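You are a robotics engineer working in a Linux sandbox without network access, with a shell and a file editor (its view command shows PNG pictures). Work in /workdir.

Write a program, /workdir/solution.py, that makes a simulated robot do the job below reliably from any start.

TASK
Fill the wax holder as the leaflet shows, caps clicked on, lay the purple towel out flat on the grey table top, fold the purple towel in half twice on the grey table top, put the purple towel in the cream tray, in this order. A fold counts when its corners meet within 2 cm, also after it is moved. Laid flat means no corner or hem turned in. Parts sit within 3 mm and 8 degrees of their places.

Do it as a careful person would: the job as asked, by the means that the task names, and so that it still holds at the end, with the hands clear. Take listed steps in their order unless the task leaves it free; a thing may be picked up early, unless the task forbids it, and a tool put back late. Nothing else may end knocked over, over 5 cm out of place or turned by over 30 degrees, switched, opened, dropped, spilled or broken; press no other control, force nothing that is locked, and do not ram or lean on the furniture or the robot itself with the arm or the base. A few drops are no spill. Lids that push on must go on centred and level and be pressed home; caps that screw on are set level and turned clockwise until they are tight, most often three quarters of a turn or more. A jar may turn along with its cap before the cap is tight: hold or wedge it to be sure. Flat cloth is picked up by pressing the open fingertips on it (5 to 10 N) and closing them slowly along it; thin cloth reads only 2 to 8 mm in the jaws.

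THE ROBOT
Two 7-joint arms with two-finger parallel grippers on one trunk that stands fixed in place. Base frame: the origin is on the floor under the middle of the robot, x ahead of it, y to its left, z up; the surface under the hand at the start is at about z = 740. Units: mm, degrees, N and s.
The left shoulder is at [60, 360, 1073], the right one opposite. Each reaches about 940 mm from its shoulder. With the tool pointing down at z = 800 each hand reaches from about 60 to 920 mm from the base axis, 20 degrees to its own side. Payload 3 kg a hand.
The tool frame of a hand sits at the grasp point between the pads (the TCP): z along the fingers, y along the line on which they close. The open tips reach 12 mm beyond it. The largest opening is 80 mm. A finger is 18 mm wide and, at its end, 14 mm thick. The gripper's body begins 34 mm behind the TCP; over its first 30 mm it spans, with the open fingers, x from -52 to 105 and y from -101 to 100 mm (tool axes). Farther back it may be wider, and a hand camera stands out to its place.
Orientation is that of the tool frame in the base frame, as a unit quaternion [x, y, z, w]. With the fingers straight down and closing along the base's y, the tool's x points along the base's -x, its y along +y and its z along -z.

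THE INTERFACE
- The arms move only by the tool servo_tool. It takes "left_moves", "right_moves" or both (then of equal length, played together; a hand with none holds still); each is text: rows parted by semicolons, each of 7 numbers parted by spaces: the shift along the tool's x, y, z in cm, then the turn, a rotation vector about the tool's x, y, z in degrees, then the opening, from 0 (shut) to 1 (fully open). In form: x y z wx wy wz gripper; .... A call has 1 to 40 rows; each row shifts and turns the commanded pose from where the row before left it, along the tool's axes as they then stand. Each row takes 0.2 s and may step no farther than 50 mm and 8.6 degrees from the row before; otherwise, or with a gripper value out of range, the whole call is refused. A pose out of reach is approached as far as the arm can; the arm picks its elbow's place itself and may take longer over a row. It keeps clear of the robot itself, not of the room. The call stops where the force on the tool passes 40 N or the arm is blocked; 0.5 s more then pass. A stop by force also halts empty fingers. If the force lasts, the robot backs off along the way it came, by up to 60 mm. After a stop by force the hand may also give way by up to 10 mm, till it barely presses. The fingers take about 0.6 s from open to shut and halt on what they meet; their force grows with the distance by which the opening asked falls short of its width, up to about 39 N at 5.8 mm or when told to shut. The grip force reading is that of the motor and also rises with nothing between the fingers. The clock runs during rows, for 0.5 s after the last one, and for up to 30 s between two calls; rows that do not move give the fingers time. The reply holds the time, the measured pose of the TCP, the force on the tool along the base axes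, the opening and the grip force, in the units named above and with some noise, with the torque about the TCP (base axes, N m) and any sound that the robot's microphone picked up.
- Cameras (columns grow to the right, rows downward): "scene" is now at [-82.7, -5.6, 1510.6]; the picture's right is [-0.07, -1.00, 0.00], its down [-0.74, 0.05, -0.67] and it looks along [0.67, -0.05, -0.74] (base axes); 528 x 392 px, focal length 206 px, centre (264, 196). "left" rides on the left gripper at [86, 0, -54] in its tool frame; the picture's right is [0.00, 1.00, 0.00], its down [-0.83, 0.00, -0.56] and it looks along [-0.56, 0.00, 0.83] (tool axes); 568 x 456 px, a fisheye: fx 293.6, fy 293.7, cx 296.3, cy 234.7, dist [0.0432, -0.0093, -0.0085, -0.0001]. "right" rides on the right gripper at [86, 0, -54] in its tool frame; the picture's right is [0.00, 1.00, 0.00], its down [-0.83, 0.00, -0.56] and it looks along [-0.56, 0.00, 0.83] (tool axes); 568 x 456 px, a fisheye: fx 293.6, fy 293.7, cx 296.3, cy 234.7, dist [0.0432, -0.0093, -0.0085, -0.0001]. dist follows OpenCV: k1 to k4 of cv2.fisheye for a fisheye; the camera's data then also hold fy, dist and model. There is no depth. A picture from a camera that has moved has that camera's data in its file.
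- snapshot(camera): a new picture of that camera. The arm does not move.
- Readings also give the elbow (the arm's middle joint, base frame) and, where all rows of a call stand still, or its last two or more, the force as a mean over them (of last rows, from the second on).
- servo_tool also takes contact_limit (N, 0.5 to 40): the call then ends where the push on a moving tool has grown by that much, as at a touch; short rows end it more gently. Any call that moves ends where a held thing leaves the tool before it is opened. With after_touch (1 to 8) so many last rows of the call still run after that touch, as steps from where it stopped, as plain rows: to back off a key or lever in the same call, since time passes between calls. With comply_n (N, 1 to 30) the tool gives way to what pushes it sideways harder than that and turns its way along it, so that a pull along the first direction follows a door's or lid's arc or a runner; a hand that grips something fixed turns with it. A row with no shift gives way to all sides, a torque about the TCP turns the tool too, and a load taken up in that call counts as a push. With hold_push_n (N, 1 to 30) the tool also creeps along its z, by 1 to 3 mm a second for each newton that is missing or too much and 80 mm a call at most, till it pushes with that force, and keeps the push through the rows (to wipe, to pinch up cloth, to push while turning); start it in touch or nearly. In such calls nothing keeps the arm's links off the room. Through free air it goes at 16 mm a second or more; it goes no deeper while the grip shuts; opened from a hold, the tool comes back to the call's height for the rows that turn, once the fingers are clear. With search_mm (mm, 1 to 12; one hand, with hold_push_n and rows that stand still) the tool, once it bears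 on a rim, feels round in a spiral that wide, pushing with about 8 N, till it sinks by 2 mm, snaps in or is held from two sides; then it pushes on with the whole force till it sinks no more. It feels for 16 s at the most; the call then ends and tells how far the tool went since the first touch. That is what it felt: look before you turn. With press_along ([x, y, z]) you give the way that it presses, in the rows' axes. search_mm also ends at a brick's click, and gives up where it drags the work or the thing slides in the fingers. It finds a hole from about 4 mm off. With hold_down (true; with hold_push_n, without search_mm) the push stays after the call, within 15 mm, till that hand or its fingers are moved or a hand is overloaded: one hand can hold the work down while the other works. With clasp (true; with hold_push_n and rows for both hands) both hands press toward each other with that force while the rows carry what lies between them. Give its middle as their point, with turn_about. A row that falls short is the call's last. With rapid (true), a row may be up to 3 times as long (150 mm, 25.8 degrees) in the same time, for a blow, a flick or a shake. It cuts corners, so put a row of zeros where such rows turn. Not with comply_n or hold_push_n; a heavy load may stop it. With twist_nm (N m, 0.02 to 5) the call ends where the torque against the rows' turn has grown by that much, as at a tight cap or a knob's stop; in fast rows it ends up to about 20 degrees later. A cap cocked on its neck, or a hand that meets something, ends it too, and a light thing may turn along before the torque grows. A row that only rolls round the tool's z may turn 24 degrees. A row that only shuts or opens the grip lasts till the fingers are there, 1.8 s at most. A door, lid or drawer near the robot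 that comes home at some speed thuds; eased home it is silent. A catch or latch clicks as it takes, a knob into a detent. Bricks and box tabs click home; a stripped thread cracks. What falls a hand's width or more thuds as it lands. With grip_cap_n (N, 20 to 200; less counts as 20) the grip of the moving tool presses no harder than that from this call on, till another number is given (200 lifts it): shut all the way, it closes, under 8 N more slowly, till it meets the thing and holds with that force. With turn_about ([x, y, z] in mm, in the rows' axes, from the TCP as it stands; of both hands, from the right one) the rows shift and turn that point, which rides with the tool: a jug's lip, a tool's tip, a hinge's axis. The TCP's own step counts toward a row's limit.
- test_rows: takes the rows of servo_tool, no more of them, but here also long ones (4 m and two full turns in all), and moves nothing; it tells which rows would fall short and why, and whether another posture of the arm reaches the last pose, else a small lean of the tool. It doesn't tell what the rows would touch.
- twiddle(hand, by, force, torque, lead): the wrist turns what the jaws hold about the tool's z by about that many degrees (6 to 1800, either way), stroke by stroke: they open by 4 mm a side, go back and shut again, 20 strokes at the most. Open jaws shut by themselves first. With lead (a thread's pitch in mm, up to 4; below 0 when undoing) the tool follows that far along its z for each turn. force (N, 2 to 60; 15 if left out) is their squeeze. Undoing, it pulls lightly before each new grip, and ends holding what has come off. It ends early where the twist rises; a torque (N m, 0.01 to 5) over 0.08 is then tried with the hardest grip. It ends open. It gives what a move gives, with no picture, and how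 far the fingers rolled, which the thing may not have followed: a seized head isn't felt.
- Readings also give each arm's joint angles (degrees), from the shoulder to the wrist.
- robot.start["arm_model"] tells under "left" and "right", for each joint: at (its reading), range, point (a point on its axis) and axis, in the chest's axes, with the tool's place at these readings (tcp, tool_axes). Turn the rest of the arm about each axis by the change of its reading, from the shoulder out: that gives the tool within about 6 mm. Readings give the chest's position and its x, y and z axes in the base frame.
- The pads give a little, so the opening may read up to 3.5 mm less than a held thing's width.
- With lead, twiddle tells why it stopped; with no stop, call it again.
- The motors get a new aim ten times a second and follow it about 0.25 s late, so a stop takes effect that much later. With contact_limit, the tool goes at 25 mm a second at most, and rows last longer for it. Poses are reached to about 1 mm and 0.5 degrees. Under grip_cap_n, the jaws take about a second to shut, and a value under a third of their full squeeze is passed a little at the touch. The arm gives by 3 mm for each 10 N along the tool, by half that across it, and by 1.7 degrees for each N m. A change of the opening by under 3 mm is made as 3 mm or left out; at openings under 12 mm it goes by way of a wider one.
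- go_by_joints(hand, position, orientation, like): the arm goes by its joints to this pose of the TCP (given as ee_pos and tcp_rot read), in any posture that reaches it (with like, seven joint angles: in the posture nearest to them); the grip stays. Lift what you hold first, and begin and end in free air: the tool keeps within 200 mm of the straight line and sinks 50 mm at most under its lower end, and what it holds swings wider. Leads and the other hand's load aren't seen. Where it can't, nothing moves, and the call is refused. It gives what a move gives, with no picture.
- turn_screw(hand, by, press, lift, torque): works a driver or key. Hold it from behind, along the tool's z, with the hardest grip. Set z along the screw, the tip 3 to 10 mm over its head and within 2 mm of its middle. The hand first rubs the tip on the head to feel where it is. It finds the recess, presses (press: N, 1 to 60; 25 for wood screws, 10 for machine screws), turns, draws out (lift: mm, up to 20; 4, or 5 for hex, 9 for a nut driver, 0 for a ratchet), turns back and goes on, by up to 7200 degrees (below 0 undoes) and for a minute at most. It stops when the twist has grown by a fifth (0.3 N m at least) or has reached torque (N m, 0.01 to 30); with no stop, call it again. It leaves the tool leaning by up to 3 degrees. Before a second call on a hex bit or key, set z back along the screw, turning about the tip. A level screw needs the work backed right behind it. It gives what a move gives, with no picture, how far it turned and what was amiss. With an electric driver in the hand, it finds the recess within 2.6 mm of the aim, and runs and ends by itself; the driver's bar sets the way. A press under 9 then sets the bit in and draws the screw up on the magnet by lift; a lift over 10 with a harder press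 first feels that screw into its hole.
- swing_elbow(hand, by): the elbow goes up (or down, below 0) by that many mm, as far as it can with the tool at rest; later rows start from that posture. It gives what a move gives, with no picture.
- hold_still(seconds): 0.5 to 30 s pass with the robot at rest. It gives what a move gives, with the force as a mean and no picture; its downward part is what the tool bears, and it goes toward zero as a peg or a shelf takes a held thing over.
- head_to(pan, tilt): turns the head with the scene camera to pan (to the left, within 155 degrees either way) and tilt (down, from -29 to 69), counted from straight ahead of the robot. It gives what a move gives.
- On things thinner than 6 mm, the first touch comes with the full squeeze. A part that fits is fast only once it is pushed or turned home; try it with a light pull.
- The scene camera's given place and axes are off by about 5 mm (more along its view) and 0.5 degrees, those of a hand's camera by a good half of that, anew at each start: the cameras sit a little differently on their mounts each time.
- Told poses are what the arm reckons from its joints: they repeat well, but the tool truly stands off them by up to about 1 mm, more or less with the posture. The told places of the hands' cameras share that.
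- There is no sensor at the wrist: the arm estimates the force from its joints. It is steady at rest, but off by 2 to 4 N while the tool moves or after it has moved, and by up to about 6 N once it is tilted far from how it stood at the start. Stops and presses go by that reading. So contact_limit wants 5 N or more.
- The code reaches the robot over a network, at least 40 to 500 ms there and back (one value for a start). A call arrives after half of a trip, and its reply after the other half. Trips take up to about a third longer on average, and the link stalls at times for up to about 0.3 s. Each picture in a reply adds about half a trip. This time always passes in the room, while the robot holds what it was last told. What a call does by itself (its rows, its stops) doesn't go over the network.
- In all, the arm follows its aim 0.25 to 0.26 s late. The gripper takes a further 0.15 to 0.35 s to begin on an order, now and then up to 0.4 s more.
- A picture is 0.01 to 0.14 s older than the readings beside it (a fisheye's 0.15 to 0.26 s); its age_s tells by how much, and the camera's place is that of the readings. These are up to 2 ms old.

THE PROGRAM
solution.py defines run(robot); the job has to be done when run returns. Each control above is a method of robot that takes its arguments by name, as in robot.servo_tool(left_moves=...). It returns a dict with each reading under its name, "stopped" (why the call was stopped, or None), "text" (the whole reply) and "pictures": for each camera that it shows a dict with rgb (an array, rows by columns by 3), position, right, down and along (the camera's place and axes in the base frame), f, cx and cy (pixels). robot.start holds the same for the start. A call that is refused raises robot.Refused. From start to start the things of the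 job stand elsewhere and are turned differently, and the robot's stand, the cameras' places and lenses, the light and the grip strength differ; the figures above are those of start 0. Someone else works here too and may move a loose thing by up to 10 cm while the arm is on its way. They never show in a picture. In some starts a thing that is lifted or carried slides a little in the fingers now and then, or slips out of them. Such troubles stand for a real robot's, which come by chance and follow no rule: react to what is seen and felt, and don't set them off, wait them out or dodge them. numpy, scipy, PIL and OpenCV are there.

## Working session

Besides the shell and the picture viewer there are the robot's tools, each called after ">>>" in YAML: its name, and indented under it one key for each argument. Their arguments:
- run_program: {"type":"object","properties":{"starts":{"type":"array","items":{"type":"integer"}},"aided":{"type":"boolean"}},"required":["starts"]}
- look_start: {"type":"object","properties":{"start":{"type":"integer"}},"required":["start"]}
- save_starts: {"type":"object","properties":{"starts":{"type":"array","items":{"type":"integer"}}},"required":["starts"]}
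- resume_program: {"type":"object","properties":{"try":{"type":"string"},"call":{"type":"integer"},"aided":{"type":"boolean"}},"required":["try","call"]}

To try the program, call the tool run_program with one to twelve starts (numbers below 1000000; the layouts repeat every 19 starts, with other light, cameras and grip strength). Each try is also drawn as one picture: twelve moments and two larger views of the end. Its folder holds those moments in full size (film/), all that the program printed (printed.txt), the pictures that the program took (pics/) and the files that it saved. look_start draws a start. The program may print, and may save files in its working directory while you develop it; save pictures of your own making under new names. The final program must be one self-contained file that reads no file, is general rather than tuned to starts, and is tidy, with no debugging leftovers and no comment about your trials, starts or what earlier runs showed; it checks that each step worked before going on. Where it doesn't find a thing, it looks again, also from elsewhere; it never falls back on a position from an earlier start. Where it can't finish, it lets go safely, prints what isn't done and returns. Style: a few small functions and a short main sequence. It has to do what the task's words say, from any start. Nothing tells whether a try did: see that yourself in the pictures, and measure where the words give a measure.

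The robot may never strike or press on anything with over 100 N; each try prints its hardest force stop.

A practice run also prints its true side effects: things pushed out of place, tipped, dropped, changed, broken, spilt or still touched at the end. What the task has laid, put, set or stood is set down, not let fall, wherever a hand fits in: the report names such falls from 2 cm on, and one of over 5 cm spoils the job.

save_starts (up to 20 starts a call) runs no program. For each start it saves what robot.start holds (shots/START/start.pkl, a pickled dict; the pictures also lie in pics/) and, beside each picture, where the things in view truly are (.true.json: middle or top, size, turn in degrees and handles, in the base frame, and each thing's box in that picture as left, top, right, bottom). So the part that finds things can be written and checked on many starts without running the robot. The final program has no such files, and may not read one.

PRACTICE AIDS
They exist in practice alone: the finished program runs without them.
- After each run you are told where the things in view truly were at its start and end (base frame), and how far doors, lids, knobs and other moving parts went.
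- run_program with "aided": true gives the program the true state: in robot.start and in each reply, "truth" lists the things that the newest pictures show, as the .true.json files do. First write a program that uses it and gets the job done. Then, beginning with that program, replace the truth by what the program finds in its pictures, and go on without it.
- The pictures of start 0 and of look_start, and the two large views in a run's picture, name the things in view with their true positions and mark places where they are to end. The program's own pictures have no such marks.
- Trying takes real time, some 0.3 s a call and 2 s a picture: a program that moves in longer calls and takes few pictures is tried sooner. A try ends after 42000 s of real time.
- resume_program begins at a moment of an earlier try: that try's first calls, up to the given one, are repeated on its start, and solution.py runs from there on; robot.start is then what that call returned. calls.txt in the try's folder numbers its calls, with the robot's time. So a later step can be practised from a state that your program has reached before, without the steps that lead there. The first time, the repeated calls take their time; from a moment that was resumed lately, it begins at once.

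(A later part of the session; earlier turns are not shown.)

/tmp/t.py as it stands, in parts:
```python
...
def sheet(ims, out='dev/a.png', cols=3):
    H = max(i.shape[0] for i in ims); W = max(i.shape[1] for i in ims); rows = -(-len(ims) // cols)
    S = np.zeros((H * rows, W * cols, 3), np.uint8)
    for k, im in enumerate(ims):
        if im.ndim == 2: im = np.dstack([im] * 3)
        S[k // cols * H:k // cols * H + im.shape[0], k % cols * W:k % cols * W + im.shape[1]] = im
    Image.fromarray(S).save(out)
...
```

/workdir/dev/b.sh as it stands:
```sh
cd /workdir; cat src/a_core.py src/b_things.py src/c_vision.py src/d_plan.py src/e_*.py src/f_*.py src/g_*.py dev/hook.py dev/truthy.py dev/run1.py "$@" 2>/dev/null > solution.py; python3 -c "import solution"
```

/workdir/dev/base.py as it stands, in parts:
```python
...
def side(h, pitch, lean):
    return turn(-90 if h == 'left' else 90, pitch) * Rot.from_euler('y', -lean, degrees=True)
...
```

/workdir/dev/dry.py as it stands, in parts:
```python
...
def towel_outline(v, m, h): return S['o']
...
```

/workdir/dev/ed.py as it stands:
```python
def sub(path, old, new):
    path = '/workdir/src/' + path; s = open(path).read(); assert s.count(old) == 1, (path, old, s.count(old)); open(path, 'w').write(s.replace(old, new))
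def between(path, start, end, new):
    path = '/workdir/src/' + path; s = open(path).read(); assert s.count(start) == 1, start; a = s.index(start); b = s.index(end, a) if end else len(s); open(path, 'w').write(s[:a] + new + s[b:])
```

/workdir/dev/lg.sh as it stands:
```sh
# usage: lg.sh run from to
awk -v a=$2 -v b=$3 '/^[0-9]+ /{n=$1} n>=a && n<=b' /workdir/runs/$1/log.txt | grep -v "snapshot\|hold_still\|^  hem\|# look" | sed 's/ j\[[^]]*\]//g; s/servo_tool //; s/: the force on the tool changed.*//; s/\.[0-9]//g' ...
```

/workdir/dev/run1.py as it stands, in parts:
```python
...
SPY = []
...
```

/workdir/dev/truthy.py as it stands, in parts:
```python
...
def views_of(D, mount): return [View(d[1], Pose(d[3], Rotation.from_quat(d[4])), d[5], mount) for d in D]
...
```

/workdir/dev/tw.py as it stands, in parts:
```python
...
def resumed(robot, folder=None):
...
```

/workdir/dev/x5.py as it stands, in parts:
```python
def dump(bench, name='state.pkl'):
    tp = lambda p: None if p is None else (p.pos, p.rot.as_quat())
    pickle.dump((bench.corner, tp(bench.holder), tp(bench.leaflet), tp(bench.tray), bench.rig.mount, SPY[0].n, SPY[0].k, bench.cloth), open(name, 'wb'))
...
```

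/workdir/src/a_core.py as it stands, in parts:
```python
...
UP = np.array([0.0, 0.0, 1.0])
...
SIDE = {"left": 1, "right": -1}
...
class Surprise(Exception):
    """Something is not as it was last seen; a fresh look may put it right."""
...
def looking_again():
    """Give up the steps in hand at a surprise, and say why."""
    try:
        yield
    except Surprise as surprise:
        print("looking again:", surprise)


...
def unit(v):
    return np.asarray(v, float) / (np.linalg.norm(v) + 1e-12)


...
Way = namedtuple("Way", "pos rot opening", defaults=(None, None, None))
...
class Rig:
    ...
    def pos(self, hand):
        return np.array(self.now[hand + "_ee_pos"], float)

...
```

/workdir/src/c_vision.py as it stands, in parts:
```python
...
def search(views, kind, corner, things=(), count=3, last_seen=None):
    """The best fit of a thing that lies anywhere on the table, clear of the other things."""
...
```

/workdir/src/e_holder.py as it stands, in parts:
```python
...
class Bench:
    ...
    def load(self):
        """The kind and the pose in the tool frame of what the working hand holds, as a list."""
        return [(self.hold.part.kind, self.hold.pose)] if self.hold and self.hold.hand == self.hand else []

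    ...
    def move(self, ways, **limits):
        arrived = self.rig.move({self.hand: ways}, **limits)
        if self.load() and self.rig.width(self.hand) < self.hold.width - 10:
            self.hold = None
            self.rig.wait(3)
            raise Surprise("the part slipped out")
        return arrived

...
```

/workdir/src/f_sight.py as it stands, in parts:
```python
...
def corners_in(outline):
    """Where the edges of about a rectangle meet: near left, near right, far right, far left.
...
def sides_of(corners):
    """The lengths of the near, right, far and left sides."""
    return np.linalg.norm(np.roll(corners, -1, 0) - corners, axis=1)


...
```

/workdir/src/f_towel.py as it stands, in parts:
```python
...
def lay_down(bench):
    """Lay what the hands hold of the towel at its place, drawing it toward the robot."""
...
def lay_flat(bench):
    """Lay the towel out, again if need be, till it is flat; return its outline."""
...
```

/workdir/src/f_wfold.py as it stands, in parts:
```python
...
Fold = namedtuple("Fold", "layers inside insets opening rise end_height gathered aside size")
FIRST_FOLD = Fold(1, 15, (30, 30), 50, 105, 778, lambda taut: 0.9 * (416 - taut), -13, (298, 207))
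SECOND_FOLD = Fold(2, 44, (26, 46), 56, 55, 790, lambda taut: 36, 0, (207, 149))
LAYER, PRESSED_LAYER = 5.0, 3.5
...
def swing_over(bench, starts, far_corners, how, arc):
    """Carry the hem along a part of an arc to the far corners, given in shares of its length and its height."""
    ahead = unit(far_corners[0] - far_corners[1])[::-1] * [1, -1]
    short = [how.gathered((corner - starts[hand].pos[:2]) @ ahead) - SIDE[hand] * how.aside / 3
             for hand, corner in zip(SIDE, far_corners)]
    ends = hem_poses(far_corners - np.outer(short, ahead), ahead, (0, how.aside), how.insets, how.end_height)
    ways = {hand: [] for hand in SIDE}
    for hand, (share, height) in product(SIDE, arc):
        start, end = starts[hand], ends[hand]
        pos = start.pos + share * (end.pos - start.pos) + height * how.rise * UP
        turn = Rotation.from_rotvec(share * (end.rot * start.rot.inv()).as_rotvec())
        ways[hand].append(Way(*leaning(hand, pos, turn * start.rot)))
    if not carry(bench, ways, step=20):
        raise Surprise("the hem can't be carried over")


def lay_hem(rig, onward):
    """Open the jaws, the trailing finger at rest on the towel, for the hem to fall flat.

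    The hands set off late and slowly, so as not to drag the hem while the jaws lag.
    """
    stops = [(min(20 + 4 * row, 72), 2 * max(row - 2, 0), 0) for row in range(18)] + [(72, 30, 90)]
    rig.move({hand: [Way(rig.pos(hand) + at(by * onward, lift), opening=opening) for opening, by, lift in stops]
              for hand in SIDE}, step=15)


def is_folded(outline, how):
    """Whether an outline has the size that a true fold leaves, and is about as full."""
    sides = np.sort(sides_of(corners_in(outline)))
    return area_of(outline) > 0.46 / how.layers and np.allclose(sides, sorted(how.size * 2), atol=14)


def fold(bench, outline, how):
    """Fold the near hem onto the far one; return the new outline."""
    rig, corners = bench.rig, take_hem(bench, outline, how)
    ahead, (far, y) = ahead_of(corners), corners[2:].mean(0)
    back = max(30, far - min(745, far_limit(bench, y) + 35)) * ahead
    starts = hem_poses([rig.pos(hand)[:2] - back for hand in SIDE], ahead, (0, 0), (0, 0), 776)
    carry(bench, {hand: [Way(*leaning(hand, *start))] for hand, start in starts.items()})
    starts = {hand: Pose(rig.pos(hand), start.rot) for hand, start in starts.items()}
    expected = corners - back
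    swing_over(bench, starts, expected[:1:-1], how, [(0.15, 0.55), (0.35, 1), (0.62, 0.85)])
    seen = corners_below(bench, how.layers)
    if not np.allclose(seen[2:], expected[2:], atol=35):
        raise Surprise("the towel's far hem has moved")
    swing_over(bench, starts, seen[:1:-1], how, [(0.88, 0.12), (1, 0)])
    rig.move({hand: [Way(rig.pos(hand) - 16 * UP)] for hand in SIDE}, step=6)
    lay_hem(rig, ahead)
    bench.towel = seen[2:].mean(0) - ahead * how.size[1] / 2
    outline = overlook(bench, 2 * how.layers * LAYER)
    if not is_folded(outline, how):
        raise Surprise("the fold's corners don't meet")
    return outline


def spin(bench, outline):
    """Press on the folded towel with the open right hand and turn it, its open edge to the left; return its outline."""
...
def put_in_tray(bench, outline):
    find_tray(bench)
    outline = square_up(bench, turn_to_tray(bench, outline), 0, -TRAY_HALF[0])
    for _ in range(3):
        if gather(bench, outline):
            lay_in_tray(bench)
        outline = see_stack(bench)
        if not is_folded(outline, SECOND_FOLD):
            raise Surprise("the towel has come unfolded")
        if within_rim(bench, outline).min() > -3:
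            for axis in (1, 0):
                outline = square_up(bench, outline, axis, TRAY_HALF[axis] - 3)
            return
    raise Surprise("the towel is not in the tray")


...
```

```bash
cd /workdir; sh dev/lg.sh 107_start309 0 32; ls runs/107_start309 | head -30; cat dev/pk.py
```

```text
   # towel_place 0s [358.          -31773094]
1 {} | l n2 [563,106,1000] F[0,-1,1] w79/0 | r n2 [562,-112,999] F[0,0,-1] w79/0 t542 []
   # OVER d002 seen [[356,144],[363,-144],[775,-134],[770,163]] sides [289,412,297,414] area 098 own [[772,-135,743],[767,161,743],[359,145,754],[359,-140,747]] open 09 g
   #   hem [[356,144],[363,-144]] own [[772,-135,743],[767,161,743],[359,145,754],[359,-140,747]]
6 {} | l n7 [372,115,879] F[1,-0,-0] w49/0 | r n7 [376,-114,879] F[1,0,-0] w49/0 t548 []
   #   hem [[358,143],[360,-144]] own [[772,-135,743],[767,161,743],[359,145,754],[359,-140,747]]
11 {} | l n4 [373,112,784] F[0,0,1] w49/0 | r n4 [373,-112,785] F[1,-0,0] w49/0 t553 []
12 {'contact_limit': 10} | l n7 [374,114,755] F[-0,1,5] w49/0 | r n7 [374,-112,756] F[1,0,3] w49/0 t555 []
13 {'hold_push_n': 7} | l n4 [374,114,755] F[-1,2,6] w49/0 | r n4 [374,-112,755] F[-1,-0,7] w49/0 t557 []
14 {'hold_push_n': 7} | l n1 [374,114,755] F[-0,0,7] w6/5 | r n1 [375,-112,755] F[1,1,7] w4/39 t563 []
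15 {} | l n3 [373,113,775] F[0,-0,-0] w6/4 | r n3 [372,-113,774] F[0,0,-1] w4/38 t564 []
16 {} | l n1 [373,114,775] F[0,-0,-0] w6/4 | r n1 [372,-113,775] F[1,0,-0] w4/39 t565 []
   # pinch 31s True
   #   hem [[340,113],[340,-115]] own [[772,-135,743],[767,161,743],[359,145,754],[359,-140,747]]
17 {} | l n2 [340,113,776] F[0,-1,-1] w6/5 | r n2 [340,-114,776] F[1,-0,-1] w4/39 t566 []
   #   hem [[715,161],[733,-135]] own [[772,-135,743],[767,161,743],[359,145,754],[359,-140,747]]
18 {} | l n16 [573,116,867] F[0,-0,0] w6/4 | r n16 [584,-116,866] F[-2,1,-0] w4/39 t570 []
   #   hem [[684,155],[694,-143]] own [[720,-142,743],[720,154,743],[581,137,883],[570,-137,853]]
23 {} | l n9 [683,109,777] F[-0,-2,1] w6/4 | r n9 [694,-125,777] F[-0,2,-1] w4/39 t576 []
24 {} | l n3 [683,110,762] F[-0,-3,4] w6/4 | r n3 [694,-125,762] F[0,3,1] w4/38 t577 []
25 {} | l n24 [713,112,852] F[0,0,0] w71/0 | r n24 [723,-124,851] F[0,-1,-1] w72/0 t584 []
26 {} | l n7 [617,112,999] F[0,-1,1] w79/0 | r n7 [618,-107,999] F[0,0,-2] w80/0 t587 []
   # OVER d008 seen [[540,155],[519,-144],[725,-156],[751,144]] sides [300,207,301,211] area 015 own [[718,-141,743],[726,152,743],[754,129,743],[727,-153,756]] open 03 g
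   #  is_folded True [300,207,301,211] 015
   # F1 w[6, 4] | l L379 seen[1,1] end[-37,-44] moved[6,-2] err[28,-23] | r L380 seen[1,-1] end[-26,17] moved[-2,1] err[9,-12]
31 {} | l n18 [478,518,1061] F[0,0,0] w79/0 t595 []
32 go_by_joints {'hand': 'left', 'position': [478, 518, 1061], 'like': [0, 0, 0, 130, 0, 55, 0], 'orientation': [-0029999670005444903, 0999890001814967, 00199997800036299
calls.txt
d001.pkl
d002.pkl
d003.pkl
d004.pkl
d005.pkl
d006.pkl
d007.pkl
d008.pkl
d009.pkl
d010.pkl
d011.pkl
d012.pkl
d013.pkl
d014.pkl
d015.pkl
d016.pkl
d017.pkl
d018.pkl
d019.pkl
d020.pkl
d021.pkl
d022.pkl
d023.pkl
d024.pkl
d025.pkl
d026.pkl
d027.pkl
film
film.png
import sys, glob
from PIL import Image
ims = []
for a in sys.argv[1:]:
    if '_' in a: fs = [f for f in sorted(glob.glob('/workdir/runs/' + a + '/pics/*.png'), key=lambda f: int(f.split('/')[-1].split('_')[0])) if 'scene' not in f and '/000_' not in f]; continue
    ims.append(Image.open(fs[int(a) - 1]).resize((426, 342)))
n = min(3, len(ims)); W = Image.new('RGB', (426 * n, 342 * ((len(ims) + 2) // 3)))
for i, m in enumerate(ims): W.paste(m, (426 * (i % 3), 342 * (i // 3)))
W.save('/workdir/dev/a.png')
```

```bash
cd /workdir; python3 dev/pk.py 107_start309 5 6 7 106_start323 5 6 7
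```

```text
(no output)
```

View /workdir/dev/a.png

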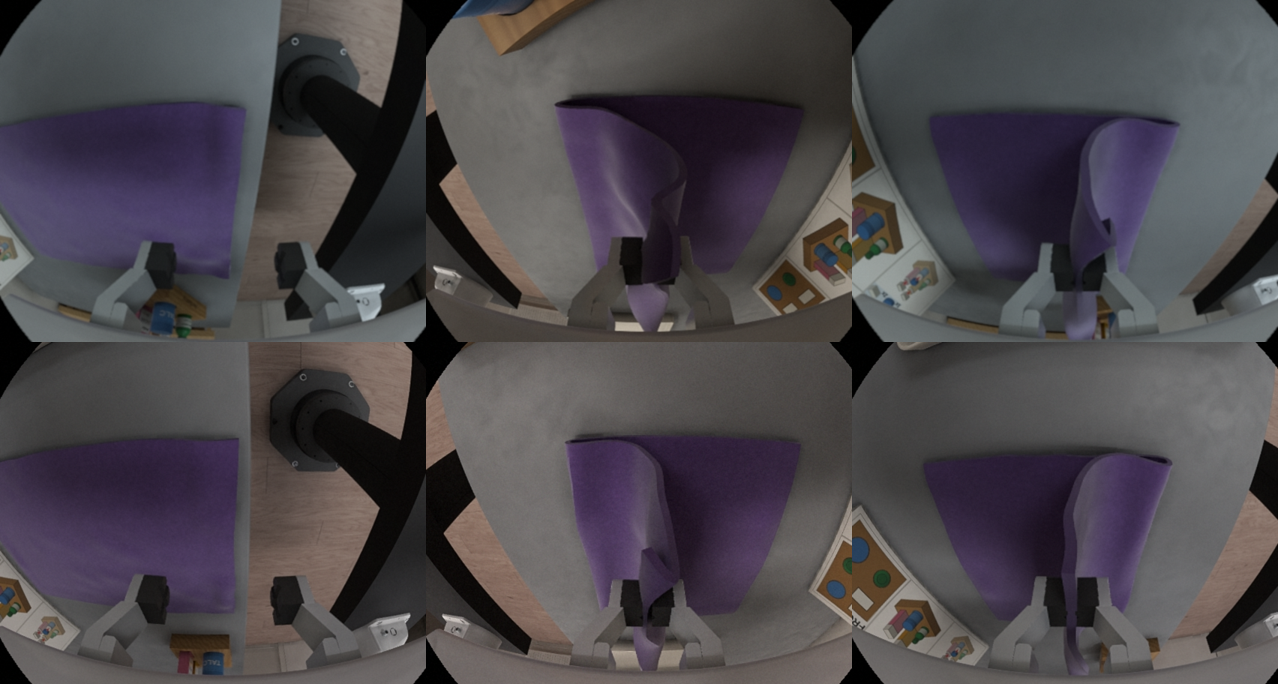

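```bash
cd /workdir; cat dev/zoom.py; cat dev/t.sh; grep -n "pickle.dump" dev/*.py | head; cat dev/run1.py | head -40
```

```text
# usage: run k... ; crops round the true corners (mean of those given by C=...)
import os
ims=[]; R=int(os.environ.get('R',130)); C=[int(c) for c in os.environ.get('C','0123')]
for k in sys.argv[1:]:
    if '_' in k: run=k; continue
    d=pickle.load(open('runs/%s/d%03d.pkl'%(run,int(k)),'rb')); v=views_of([d],d[6])[0]
    t=np.array([t for t in d[2] if 'towel' in t['name']][0]['own_corners'],float)
    P=v.project(t); p=P[C].mean(0); s=390/R
    im=cv2.getRectSubPix(v.rgb,(R,R),tuple(map(float,p)))
    im=cv2.resize((im*170/v.level).clip(0,255).astype(np.uint8),(390,390),interpolation=cv2.INTER_CUBIC)[::-1,::-1].copy()
    for q,z in zip(P,t[:,2]):
        c=tuple(np.round(194.5-(q-p)*s).astype(int).tolist()); cv2.circle(im,c,3,(255,255,0),1); cv2.putText(im,'%d'%(z-740),(c[0]+4,c[1]),0,.35,(255,255,0))
    cv2.putText(im,run[-3:]+' '+k+d[0][0],(2,14),0,.5,(255,0,0)); ims.append(im)
sheet(ims,cols=4)
cd /workdir; cat src/a_core.py src/b_things.py src/c_vision.py src/d_plan.py src/e_*.py src/f_*.py src/g_*.py dev/data.py dev/truthy.py ${1:-/tmp/m.py} 2>/dev/null > /tmp/t_$$.py; [ $# -gt 0 ] && shift; OMP_NUM_THREADS=1 OPENBLAS_NUM_THREADS=1 python3 /tmp/t_$$.py "$@"
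dev/e17.py:17:        DATA.append((tag, r['pictures'][L], r['truth'], rig.pos(L), rig.rot(L).as_quat(), rig.width(L))); pickle.dump(DATA[-1], open('d%03d.pkl' % len(DATA), 'wb'))
dev/main1.py:13:    pickle.dump((bench.front, bench.holder, bench.leaflet, bench.tray, rig.mount), open('state.pkl', 'wb')) if 0 else None
dev/main1.py:15:    pickle.dump((bench.front, tp(bench.holder), tp(bench.leaflet), tp(bench.tray), rig.mount, SPY[0].n), open('state.pkl', 'wb'))
dev/run1.py:29:    pickle.dump((hand, v.lens, SPY[0].truth, v.tool.pos, v.tool.rot.as_quat(), self.width(hand), self.mount[hand].copy()), open('d%03d.pkl' % SPY[0].k, 'wb')); LOG('look d%03d' % SPY[0].k)
dev/tips.py:14:pickle.dump(rows,open('/tmp/tips.pkl','wb')); print(len(rows),[ '%.2f'%r[3] for r in rows])
dev/x4.py:12:    pickle.dump((bench.corner, tp(bench.holder), tp(bench.leaflet), tp(bench.tray), rig.mount, SPY[0].n, k), open('state.pkl', 'wb'))
dev/x5.py:3:    pickle.dump((bench.corner, tp(bench.holder), tp(bench.leaflet), tp(bench.tray), bench.rig.mount, SPY[0].n, SPY[0].k, bench.cloth), open(name, 'wb'))
def trace(name, show=lambda a, r: '', loud=False):
    f = globals()[name]
    def g(*a, **k):
        t0 = time.time()
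        try: r = f(*a, **k)
        except Exception as e: LOG('%s RAISED %r' % (name, e)); raise
        LOG('%s %.1fs %s' % (name, time.time() - t0, show(a, r)))
        if loud: print(' ', name, show(a, r))
        return r
    globals()[name] = g
SPY = []
def LOG(s): SPY[0].log.write('   # ' + s + '\n'); SPY[0].log.flush()
def ps(p): return 'None' if p is None else '%s y%.0f t%.0f' % (r1(p.pos), heading(p.rot.apply([1, 0, 0])), p.tilt())
_fit = fit
def fit(views, kind, pose, *a, **k):
    r = _fit(views, kind, pose, *a, **k)
    if (len(views) == 1 and k.get('frame') is None) or k.get('calibrate'): LOG('fit %s -> %s d%s sc %.2f n%d' % (kind.name, ps(r.pose), r1(r.pose.pos - pose.pos), r.score, r.seen))
    return r
trace('search', lambda a, r: '%s %s sc %.2f' % (a[1].name, ps(r.pose), r.score))
trace('choose_grip', lambda a, r: '%s c%.0f %s side %d' % (a[1].kind.name, r.cost, ps(r.tool), r.unfit))
trace('pick_up'); trace('put_down'); trace('lower_in'); trace('on_its_seat', lambda a, r: r); trace('best_hand', lambda a, r: r); trace('press_cap_home'); trace('press', lambda a, r: r)
_ns = note_sliding
def note_sliding(bench, view):
    h = bench.hold; _ns(bench, view)
    if bench.hold is not h: d = bench.hold.pose.pos - h.pose.pos; print('SLID', h.part.kind.name, r1(d), r1((bench.hold.pose.rot * h.pose.rot.inv()).as_rotvec(degrees=True))); LOG('SLID')
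_look = Rig.look
def look(self, hand):
    v = _look(self, hand); SPY[0].k = getattr(SPY[0], 'k', 0) + 1
    pickle.dump((hand, v.lens, SPY[0].truth, v.tool.pos, v.tool.rot.as_quat(), self.width(hand), self.mount[hand].copy()), open('d%03d.pkl' % SPY[0].k, 'wb')); LOG('look d%03d' % SPY[0].k)
    return v
Rig.look = look

trace('slide_of', lambda a, r: r1(r))
trace('calibrated', lambda a, r: r1(a[0][0].mount))
```

```bash
cd /workdir; cat > dev/f1d.py <<'E'
import re, glob
def tow(d): 
    t=[t for t in d[2] if 'towel' in t['name']]; return np.array(t[0]['own_corners'],float) if t else None
def ld(run,k): return pickle.load(open('%s/d%03d.pkl'%(run,k),'rb'))
rows=[]
for f in sorted(glob.glob('runs/*/log.txt')):
    run=f[:-8]
    if int(f[5:8])<74: continue
    last=None
    for l in open(f):
        m=re.search(r'OVER d(\d+)',l)
        if m: last=int(m.group(1))
        m=re.match(r'\s+# F([12]) ',l)
        if m and last:
            n=int(m.group(1))
            try: ds=[ld(run,last-i) for i in (5,4,3,2,1,0)]
            except Exception as e: continue
            if tow(ds[-1]) is None: continue
            vs=[views_of([d],d[6])[0] for d in ds]; mid=tow(ds[-1]).mean(0)[:2]-[100,0]
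            try:
                pre=[towel_outline([v],tow(ds[0]).mean(0)[:2]-[0,100*(n-1)],n*LAYER) for v in vs[:2]]
                sw=[towel_outline([v],mid-[0,100*(n-1)],n*LAYER) for v in vs[2:4]]
                o=towel_outline(vs[4:],mid-[0,100*(n-1)],2*n*LAYER)
            except Surprise: continue
            rows.append(dict(run=run[5:],k=last,n=n,pre=pre,sw=sw,o=o,t0=tow(ds[0]),t1=tow(ds[2]),t2=tow(ds[-1]),line=l))
pickle.dump(rows,open('dev/folds.pkl','wb')); print(len(rows), sum(r['n']==1 for r in rows))
E
sh dev/t.sh dev/f1d.py
cat > dev/f1e.py <<'E'
rows=pickle.load(open('dev/folds.pkl','rb'))
R=lambda a: str(np.round(a).astype(int).tolist()).replace(' ','')
ims=[]
for r in rows:
    if r['n']!=1: continue
    l,rr=map(corners_in,r['sw']); S=np.array([l[3],rr[2]]); side=unit(S[0]-S[1]); M=np.array([[side[1],-side[0]],side]).T
    t0,t1,t2=r['t0'],r['t1'],r['t2']
    far = sorted(np.argsort(-t0[:, 0])[:2], key=lambda i: -t0[i, 1]); near = sorted(np.argsort(t0[:, 0])[:2], key=lambda i: -t0[i, 1])
    err=(t2[near]-t2[far])[:,:2]@M; mv=(t2[far]-t1[far])[:,:2]@M
    c=corners_in(r['o'])
    b=((S-c[:2])@M)[:,0]; p=(c[[3,2]]-S)@M
    print(r['run'],r['k'],'err',R(err),'mv',R(mv[:,0]),'2(207-b)',R(2*(207-b)),'p',R(p),'s',R(sides_of(c)))
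    im=np.full((260,360,3),255,np.uint8); P=lambda q: np.round(([180,45]-((q-S.mean(0))@M)[...,::-1])).astype(np.int32)
    cv2.polylines(im,[P(r['o'])],True,(0,0,0))
    for q in t2[far]: cv2.circle(im,tuple(P(q[:2]).tolist()),3,(0,0,255),-1)
    for q in t2[near]: cv2.circle(im,tuple(P(q[:2]).tolist()),3,(255,0,0),-1)
    cv2.putText(im,r['run'],(100,130),0,.5,(0,0,0)); ims.append(im)
sheet(ims[-20:],cols=4)
E
sh dev/t.sh dev/f1e.py
```

```text
80 32
074_start209 77 err [[-8,-24],[4,-18]] mv [0,3] 2(207-b) [3,23] p [[-1,-7],[5,-15]] s [296,200,306,204]
074_start209 124 err [[-4,-15],[-2,-12]] mv [0,2] 2(207-b) [5,18] p [[-2,-7],[-1,-12]] s [296,197,302,203]
074_start209 177 err [[14,-14],[-1,-12]] mv [0,4] 2(207-b) [15,12] p [[12,-8],[3,-9]] s [298,204,301,211]
074_start211 82 err [[14,-12],[-2,-12]] mv [0,2] 2(207-b) [17,7] p [[12,-9],[1,-10]] s [297,205,298,210]
074_start221 129 err [[-10,-15],[-17,-12]] mv [0,0] 2(207-b) [-5,-8] p [[-3,-5],[-3,-10]] s [301,209,303,207]
074_start221 176 err [[-10,-18],[2,-8]] mv [-1,10] 2(207-b) [-1,24] p [[-3,-5],[3,-14]] s [300,197,304,205]
080_start229 87 err [[1,-15],[6,-7]] mv [0,5] 2(207-b) [2,24] p [[-1,-4],[12,-9]] s [294,207,302,206]
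080_start234 146 err [[-4,-15],[1,-11]] mv [0,3] 2(207-b) [3,16] p [[-3,-6],[1,-10]] s [294,201,301,203]
080_start242 74 err [[6,-11],[0,-8]] mv [0,4] 2(207-b) [7,13] p [[5,-6],[3,-9]] s [296,203,300,209]
080_start242 100 err [[-2,-23],[11,-9]] mv [0,6] 2(207-b) [10,46] p [[-3,-1],[14,-2]] s [288,198,296,199]
083_start253 119 err [[10,-15],[5,-14]] mv [0,10] 2(207-b) [1,29] p [[3,-3],[12,-11]] s [297,204,302,210]
083_start253 196 err [[9,-21],[0,-10]] mv [0,4] 2(207-b) [6,24] p [[5,-6],[8,-11]] s [298,203,301,209]
083_start253 271 err [[-5,-12],[-3,-10]] mv [0,0] 2(207-b) [-3,33] p [[-3,-7],[0,-10]] s [291,191,301,206]
083_start257 115 err [[-2,-15],[-3,-12]] mv [0,1] 2(207-b) [5,13] p [[-1,-6],[1,-9]] s [296,201,300,204]
083_start257 174 err [[0,-15],[-6,-13]] mv [0,1] 2(207-b) [2,12] p [[-2,-6],[-1,-9]] s [296,200,301,204]
083_start257 241 err [[-15,-14],[4,-12]] mv [10,5] 2(207-b) [20,18] p [[7,-7],[4,-9]] s [292,203,300,204]
096_start242 8 err [[4,-12],[0,-9]] mv [0,0] 2(207-b) [3,11] p [[0,-6],[2,-10]] s [296,203,302,205]
097_start230 76 err [[-3,-18],[-5,-15]] mv [-2,1] 2(207-b) [4,9] p [[-4,-6],[-1,-15]] s [295,202,306,201]
097_start230 131 err [[1,-18],[11,-11]] mv [0,0] 2(207-b) [7,16] p [[1,-7],[5,-12]] s [294,204,301,204]
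097_start249 74 err [[-2,-20],[-5,-16]] mv [-1,2] 2(207-b) [5,8] p [[-3,-6],[-2,-14]] s [295,201,305,201]
097_start258 81 err [[4,-18],[-1,-18]] mv [-1,7] 2(207-b) [6,28] p [[0,-3],[9,-13]] s [298,202,306,204]
097_start258 113 err [[-2,-19],[-6,-17]] mv [0,-1] 2(207-b) [1,25] p [[-3,-3],[1,-11]] s [294,196,308,203]
097_start259 98 err [[0,-15],[-4,-15]] mv [4,6] 2(207-b) [11,15] p [[3,-7],[0,-10]] s [299,200,302,205]
104_start338 126 err [[4,-16],[2,-12]] mv [-4,4] 2(207-b) [-1,19] p [[-6,-4],[8,-8]] s [293,205,300,201]
105_start307 58 err [[8,-12],[-2,-10]] mv [-1,4] 2(207-b) [9,16] p [[7,-7],[3,-9]] s [300,202,300,209]
105_start308 124 err [[5,-13],[5,-5]] mv [0,5] 2(207-b) [2,15] p [[3,-1],[7,-9]] s [299,206,303,209]
105_start309 64 err [[17,-17],[1,-5]] mv [19,3] 2(207-b) [68,10] p [[32,-12],[1,-10]] s [298,203,297,206]
105_start323 66 err [[9,-14],[-5,-11]] mv [0,-2] 2(207-b) [8,10] p [[7,-7],[-2,-9]] s [296,200,299,210]
105_start324 104 err [[20,-16],[2,-7]] mv [0,-2] 2(207-b) [33,8] p [[14,-6],[-2,-11]] s [294,201,300,204]
105_start329 103 err [[0,-14],[1,-10]] mv [-1,4] 2(207-b) [1,25] p [[-4,-4],[10,-8]] s [297,204,303,203]
106_start323 8 err [[10,-14],[3,-13]] mv [-1,9] 2(207-b) [14,31] p [[8,-6],[12,-8]] s [296,204,298,207]
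107_start309 8 err [[28,-23],[9,-12]] mv [6,-2] 2(207-b) [53,7] p [[30,-11],[3,-14]] s [300,207,302,211]
```

View /workdir/dev/a.png

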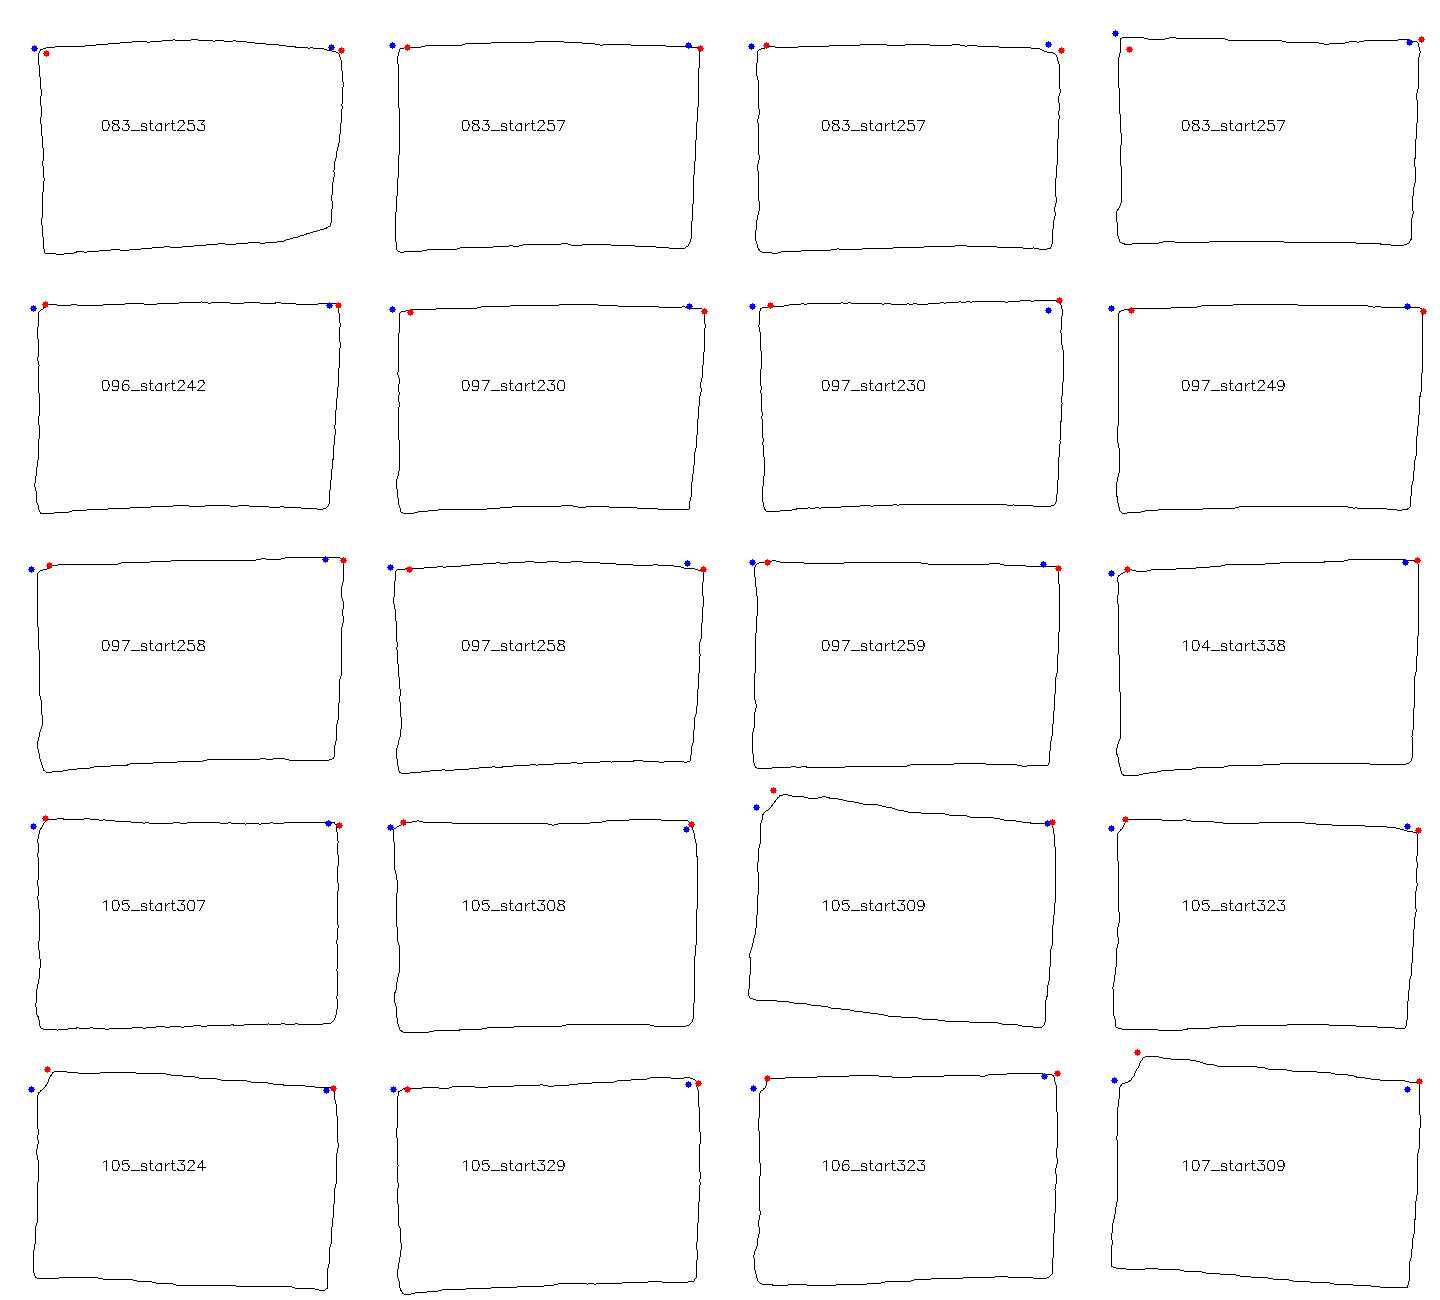

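```bash
cd /workdir; grep -n "look d\|grip \[\|hang \[\|laid \[\|put_in\|square" runs/106_start323/log.txt | tail -16 | cut -c1-100; python3 dev/pk.py 106_start323 21 22 23 24 25 27
```

```text
125:   # look d019
135:   # look d020
136:   #  square ib,it,ot [[9,3],[9,5],[1,-5]] max 13 z2,8,39 [-266,-113][-119,100]
140:   # look d021
149:   # look d022
150:   #   grip [[36,-13,12],[49,-19,3],[53,-15,-15],[41,5,-44]] w15
154:   # look d023
155:   #   hang [[36,-14,14],[49,-17,8],[55,-14,-6],[43,2,-40]] w14
159:   # look d024
160:   #   laid [[35,-14,13],[49,-17,7],[54,-13,-7],[43,3,-41]] w14
167:   # look d025
168:   #  put_in ib,it,ot [[10,13],[18,14],[1,9]] max 23 z2,8,25 [-60,-108][103,102]
178:   # look d026
179:   #  square ib,it,ot [[10,11],[19,10],[1,11]] max 21 z0,7,25 [-61,-67][104,138]
188:   # look d027
189:   #  square ib,it,ot [[9,10],[12,10],[3,8]] max 16 z0,6,34 [-34,-70][113,138]
```

View /workdir/dev/a.png

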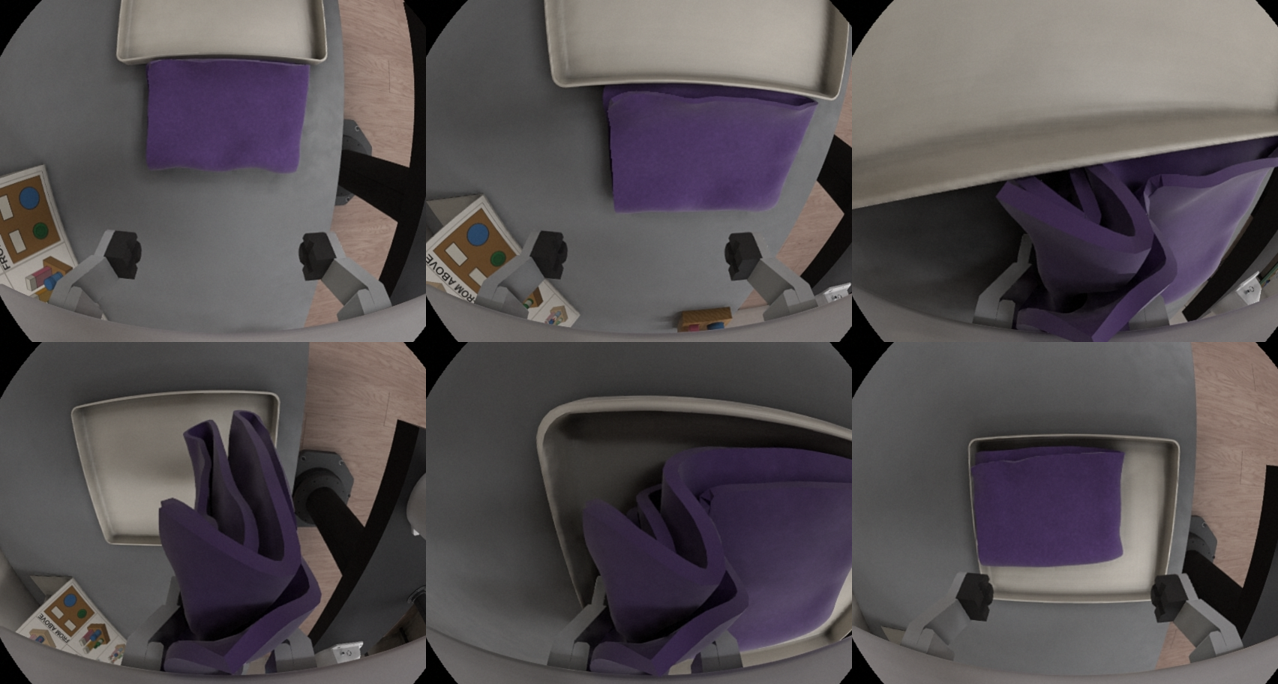

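```bash
cd /workdir; cat > dev/trs.py <<'E'
import re,glob,sys,numpy as np
lo=int(sys.argv[1]); A=[]
for f in sorted(glob.glob('runs/*/printed.txt')):
    if int(f[5:8])<lo: continue
    seq=[]
    for l in open(f):
        m=re.search(r'^\s*(\w+).*ib,it,ot (\[\[.*?\]\]) max (\d+)',l)
        if m: seq.append((m.group(1),np.array(eval(m.group(2))),int(m.group(3))))
    for i,s in enumerate(seq):
        if s[0]=='put_in' and i>0:
            S=lambda a:'%3d %3d %3d'%tuple(a)
            f2=[q for q in seq[:i] if q[0]=='turn_t'][-1:] or [seq[i-1]]
            e=seq[min(i+2,len(seq)-1)]
            print(f[5:-12],'along',S(f2[0][1][:,0]),'|',S(seq[i-1][1][:,0]),'|',S(s[1][:,0]),'|',S(e[1][:,0]),'  lat',S(seq[i-1][1][:,1]),'|',S(s[1][:,1]),'|',S(e[1][:,1]),' max',f2[0][2],seq[i-1][2],s[2],e[2])
E
python3 dev/trs.py 84
```

```text
093_start171 along   8   2 -15 |   0   1  -9 |   3  -3 -11 |   4   1  -9   lat  -4  10   0 | -13   6 -10 |  -9  -1  -6  max 23 14 20 13
094_start171 along   9   7 -12 |  16  23  25 |  13  10  -4 |  12  10  -3   lat   2  20  25 | -14   1  -1 |  -8  -1   0  max 22 35 21 17
096_start242 along   8  22   0 |   2   7  -2 |   9  21   4 |   6  11   2   lat  -1   0   1 |  -4  -3  -6 |  -5  -2  -2  max 22 9 21 11
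097_start230 along   8   9  -8 |   2   2 -10 |  -1   1 -17 |   0   0 -14   lat   5   2   1 |  15  12  16 |  14  11  17  max 17 13 23 22
097_start249 along  16  13   9 |  16  13   9 |  16  14  13 |  14  14  13   lat  -2  -2   0 |  -3  -3  10 |  -4  -4   8  max 16 16 16 15
097_start258 along  16  16   9 |  10  10   9 |  14  13  10 |  12  12  12   lat  -9  -8  -5 |  -4  -6   5 |  -4  -6   1  max 17 13 15 13
097_start259 along  12  13   5 |  11  11   5 |  17  16  14 |  16  16  15   lat  -6  -3   1 |  -6  -6   2 |  -5  -7  -1  max 13 13 18 17
100_start258 along  12   7  -8 |   2   2 -11 |   9   5 -16 |   4   4 -11   lat  -1   5   4 |  -5   6  14 |  -5   4   7  max 20 14 31 19
104_start338 along   9  12  -5 |   3   3  -5 |   6   7  -6 |   4   4  -6   lat   0   1   0 |  10  13   8 |   9  12  10  max 17 8 15 13
105_start307 along   5  10  -4 |   6  10  -4 |   0   6  -7 |   2   6  -7   lat   3   2   2 |   9   7   1 |   7   6   4  max 14 14 14 13
105_start308 along   3  17  -6 |   0   8  -5 |   9  22   2 |   8  15  -1   lat   1   3   1 |  11  11  11 |   9  10  10  max 24 13 25 18
105_start309 along   6   8  -4 |   6   9  -6 |   8  12  -8 |   9  11  -8   lat   1   3 -11 |   8   7  -2 |   8   6   0  max 20 21 22 20
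105_start323 along   8  10  -4 |   6   6  -4 |   5   7 -14 |   5   5 -21   lat  -7   7   7 |   2  18  24 |   2  17  18  max 17 17 29 31
105_start324 along   8  16  11 |   8   8   6 |   4   7   4 |   5   6   4   lat   5   4 -14 |  21  21   1 |  21  21   0  max 20 19 22 22
105_start329 along   2   0 -18 |   0   0 -12 |   3   6 -18 |   3   4 -17   lat   4   2   6 |   1  -4  11 |   1  -4   2  max 20 13 28 22
106_start323 along  11  21   5 |   9   9   1 |  10  18   1 |   9  12   3   lat   3   5  -5 |  13  14   9 |  10  10   8  max 22 13 23 16
107_start309 along  13  19  14 |  15  17  10 |  18  21  13 |  16  16  14   lat   6   6 -22 |   8   8 -13 |  10  10 -14  max 30 29 22 24
```

```bash
cd /workdir; cat > dev/f2e.py <<'E'
rows=pickle.load(open('dev/folds.pkl','rb'))
R=lambda a: ' '.join('%3d'%v for v in np.round(a).ravel())
for r in rows:
    if r['n']!=2 or int(r['run'][:3])<int(sys.argv[1]): continue
    l,rr=map(corners_in,r['sw']); S=np.array([l[3],rr[2]]); side=unit(S[0]-S[1]); M=np.array([[side[1],-side[0]],side]).T
    t0,t1,t2=r['t0'],r['t1'],r['t2']
    far = np.argsort(-t0[:, 0])[:2]; near = np.argsort(t0[:, 0])[:2]
    ob, ib = sorted(far, key=lambda i: t0[i, 2]); ot, it = sorted(near, key=lambda i: t0[i, 2])
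    e=(t2[[ib,it,ot]]-t2[ob])[:,:2]@M
    c=corners_in(r['o'])
    b=((S-c[:2])@M)[:,0]; p=(c[[3,2]]-S)@M
    print(r['run'],'al',R(e[:,0]),'lat',R(e[:,1]),'| b',R(b),'p',R(p),'s',R(sides_of(c)))
E
sh dev/t.sh dev/f2e.py 86
```

```text
086_start171 al  10  28  13 lat  -1   2   0 | b 157 147 p  -4  -2   1 -31 s 207 148 203 154
087_start171 al   9  10 -10 lat  -2   4  -6 | b 152 146 p   0  -2   2  12 s 199 148 199 152
088_start171 al   9   9 -10 lat  -2   4  -6 | b 153 147 p  -3  -1   1  13 s 199 148 199 150
089_start171 al   9  11  -9 lat  -2   4  -6 | b 152 147 p  -1  -1   1  13 s 199 148 199 151
090_start171 al  10   2 -16 lat  -2  13   4 | b 156 147 p  -3   6   0  19 s 197 147 199 153
091_start171 al   9   4 -16 lat  -1  11   1 | b 155 148 p  -2   5  -1  18 s 197 147 199 153
092_start171 al  10   6 -12 lat  -2  14   7 | b 154 147 p  -4   8  -2  18 s 197 145 202 150
093_start171 al   8   4 -16 lat  -2  12  -1 | b 157 148 p  -2   4  -1  18 s 198 147 198 155
094_start171 al  10   8 -10 lat  -1  11   5 | b 154 148 p  -4   6  -2  17 s 198 146 199 150
095_start171 al   9   3 -15 lat  -2  14   7 | b 155 146 p  -4   7   0  18 s 197 146 201 151
096_start242 al  10  29  10 lat   0   1  -2 | b 139 135 p  19  -4  15   8 s 210 150 201 158
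097_start230 al   7   7 -11 lat   7   5   2 | b 152 146 p  -2  -2   3   4 s 207 149 204 151
097_start249 al  16  13   8 lat   0   0   4 | b 150 138 p  -1   2  12   1 s 211 150 212 148
097_start258 al   6  92  87 lat  -2 -179 -152 | b 132  34 p -24  -5  75  24 s 250 143 209 117
097_start258 al  15  14   9 lat  -7  -6  -4 | b 152 138 p  -3   0   8   0 s 215 146 210 148
097_start259 al  11  12   3 lat  -4  -2   2 | b 144 137 p   3  -6  12   1 s 214 149 209 147
100_start258 al  11   6 -10 lat   3   8   5 | b 154 142 p  -2   5   8   8 s 206 150 207 153
104_start338 al   9  12  -6 lat   0   1   0 | b 154 140 p  -1   1   9   7 s 206 149 207 153
105_start307 al   5   9  -6 lat   5   6   3 | b 147 140 p   5   1  10  10 s 202 149 201 152
105_start308 al   3  21  -1 lat   2   5   1 | b 147 134 p  12   1  14   8 s 204 149 204 159
105_start309 al   6   8  -4 lat   3   6 -10 | b 153 140 p   0   1  10  13 s 196 150 196 153
105_start323 al   9  10  -4 lat  -6   7   6 | b 149 134 p   5   3  10  12 s 208 144 201 153
105_start324 al   7  15  10 lat   6   6 -13 | b 149 138 p   6  -4  14   0 s 199 153 206 154
105_start329 al   2   0 -19 lat   3   1   5 | b 148 140 p   4   0   8   6 s 209 149 206 152
106_start323 al  11  23   9 lat   3   5  -5 | b 143 132 p  11  -1  18   6 s 208 151 202 154
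107_start309 al  12  16  11 lat   9   9 -19 | b 145 139 p   6  -1  12  -4 s 198 151 205 151
```

```bash
cd /workdir; PYTHONPATH=dev python3 - <<'E'
from ed import *
sub('f_wfold.py','0.9 * (416 - taut), -13,','0.9 * (428 - taut), -13,')
sub('f_wfold.py','lambda taut: 36, 0,','lambda taut: 37, -4,')
sub('f_wfold.py','how.aside / 3','how.aside / 6')
sub('f_wfold.py','''    rig.move({hand: [Way(rig.pos(hand) - 16 * UP)] for hand in SIDE}, step=6)
    lay_hem''','''    lay_hem''')
sub('f_wfold.py','''    """Open the jaws, the trailing finger at rest on the towel, for the hem to fall flat.
''','''    """Set the hem down and open the jaws, the trailing finger at rest on the towel, for it to fall flat.
''')
sub('f_wfold.py','''    stops = [(min(20''','''    rig.move({hand: [Way(rig.pos(hand) - 16 * UP)] for hand in SIDE}, step=6)
    stops = [(min(20''')
sub('f_wfold.py','''    if not is_folded(outline, how):
        raise Surprise("the fold's corners don't meet")''','''    overshoot = max((corners_in(outline)[2:] - seen[2:]) @ ahead)
    if not is_folded(outline, how) or overshoot > 11 * how.layers:
        raise Surprise("the fold's corners don't meet")''')
sub('f_wfold.py','''    for _ in range(3):
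        with looking_again():
            outline = fold(bench, lay_flat''','''    for _ in range(5):
        with looking_again():
            outline = fold(bench, lay_flat''')
E
cat > dev/x20.py <<'E'
def run(robot):
    bench = resumed(robot); rig = bench.rig; bench.towel = (rig.pos('left') + rig.pos('right'))[:2] / 2
    for _ in range(3):
        with looking_again():
            o = fold(bench, lay_flat(bench), FIRST_FOLD); o = spin(bench, o); print('spun', SPY[0].n)
            return put_in_tray(bench, fold(bench, o, SECOND_FOLD))
        lay_down(bench)
E
cat >> dev/fl.py <<'E'
_ga = gather
def gather(bench, outline):
    print(' gather at call', SPY[0].n); return _ga(bench, outline)
E
sh dev/b.sh dev/tw.py dev/fl.py dev/x20.py
```

```text
(no output)
```

>>> resume_program:
  try: "105_start309"
  call: 289
  aided: true

```text
start 309: the program ran to its end; ended at 1527 s after 475 calls; force stops 0; side effects: none; picture: runs/108_start309/film.png
truly, at the start (base frame, mm): wooden holder middle [491.0, 291.0, 757.0], turned -64.0 degrees; yellow wax cartridge middle [608.0, 157.0, 800.0], turned -6.0 degrees; pink wax cartridge middle [742.0, 62.0, 800.0], turned -97.0 degrees; green oil bottle middle [549.0, 69.0, 788.0], turned 17.0 degrees; blue talc shaker middle [415.0, 141.0, 780.0], turned -137.0 degrees; cartridge cap middle [674.0, 79.0, 753.0], turned -85.0 degrees; cartridge cap middle [629.0, 361.0, 753.0], turned 85.0 degrees; talc cap middle [808.0, 328.0, 748.0], turned -159.0 degrees; purple towel middle [550.0, -185.0, 767.0], its own corners [[502.0, -264.0, 743.0], [585.0, -186.0, 743.0], [636.0, -62.0, 755.0], [419.0, -161.0, 745.0]], 26% lying open; grey table top top [710.0, -150.0, 740.0], turned -90.0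 degrees; cream tray inside top [515.0, -485.0, 744.0], turned -90.0 degrees; cream tray middle [515.0, -485.0, 754.0], turned -90.0 degrees
truly, at the end (base frame, mm): wooden holder middle [492.0, 291.0, 757.0], turned -64.0 degrees; yellow wax cartridge middle [505.0, 338.0, 806.0], turned -64.0 degrees; pink wax cartridge middle [538.0, 273.0, 806.0], turned -64.0 degrees; green oil bottle middle [453.0, 313.0, 794.0], turned 115.0 degrees; blue talc shaker middle [486.0, 247.0, 786.0], turned -44.0 degrees; cartridge cap middle [505.0, 338.0, 859.0], turned -64.0 degrees; cartridge cap middle [538.0, 273.0, 859.0], turned 116.0 degrees; talc cap middle [486.0, 247.0, 825.0], turned -55.0 degrees; purple towel middle [548.0, -525.0, 757.0], its own corners [[645.0, -588.0, 773.0], [647.0, -585.0, 749.0], [645.0, -595.0, 752.0], [635.0, -597.0, 756.0]], 25% lying open; grey table top top [710.0, -150.0, 740.0], turned -90.0 degrees; cream tray inside top [515.0, -485.0, 744.0], turned -90.0 degrees; cream tray middle [515.0, -485.0, 754.0], turned -90.0 degrees
F1 w[4.4, 4.4] | l L376 seen[1,1] end[-47,-44] moved[4,-2] err[15,-18] | r L380 seen[1,-1] end[-39,18] moved[0,0] err[-6,-11]
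looking again: the fold's corners don't meet
F1 w[3.1, 4.4] | l L385 seen[2,1] end[-37,-43] moved[2,-1] err[-5,-14] | r L378 seen[6,-1] end[-32,16] moved[-1,2] err[1,-13]
spun 395
F2 w[4.8, 6.8] pre far[11,1] near[14,-5] | L258 seen[9,2] mid[7,-2] end[-29,-30] moved[-1,0] | ib,it,ot [[8,-1],[16,-12],[1,-5]] max 20
 turn_t ib,it,ot [[8,-2],[16,-13],[2,-7]] max 21 z5,6,18 [-344,-102][-178,105]
 square ib,it,ot [[6,-2],[11,-13],[1,-6]] max 17 z4,4,21 [-268,-108][-119,106]
 gather at call 443
 put_in ib,it,ot [[10,-5],[17,-13],[5,-6]] max 21 z3,6,15 [-61,-106][97,107]
 square ib,it,ot [[11,-1],[17,-7],[4,0]] max 18 z6,5,14 [-62,-69][99,141]
 square ib,it,ot [[10,-2],[12,-12],[3,-2]] max 17 z3,7,24 [-34,-82][114,139]
```

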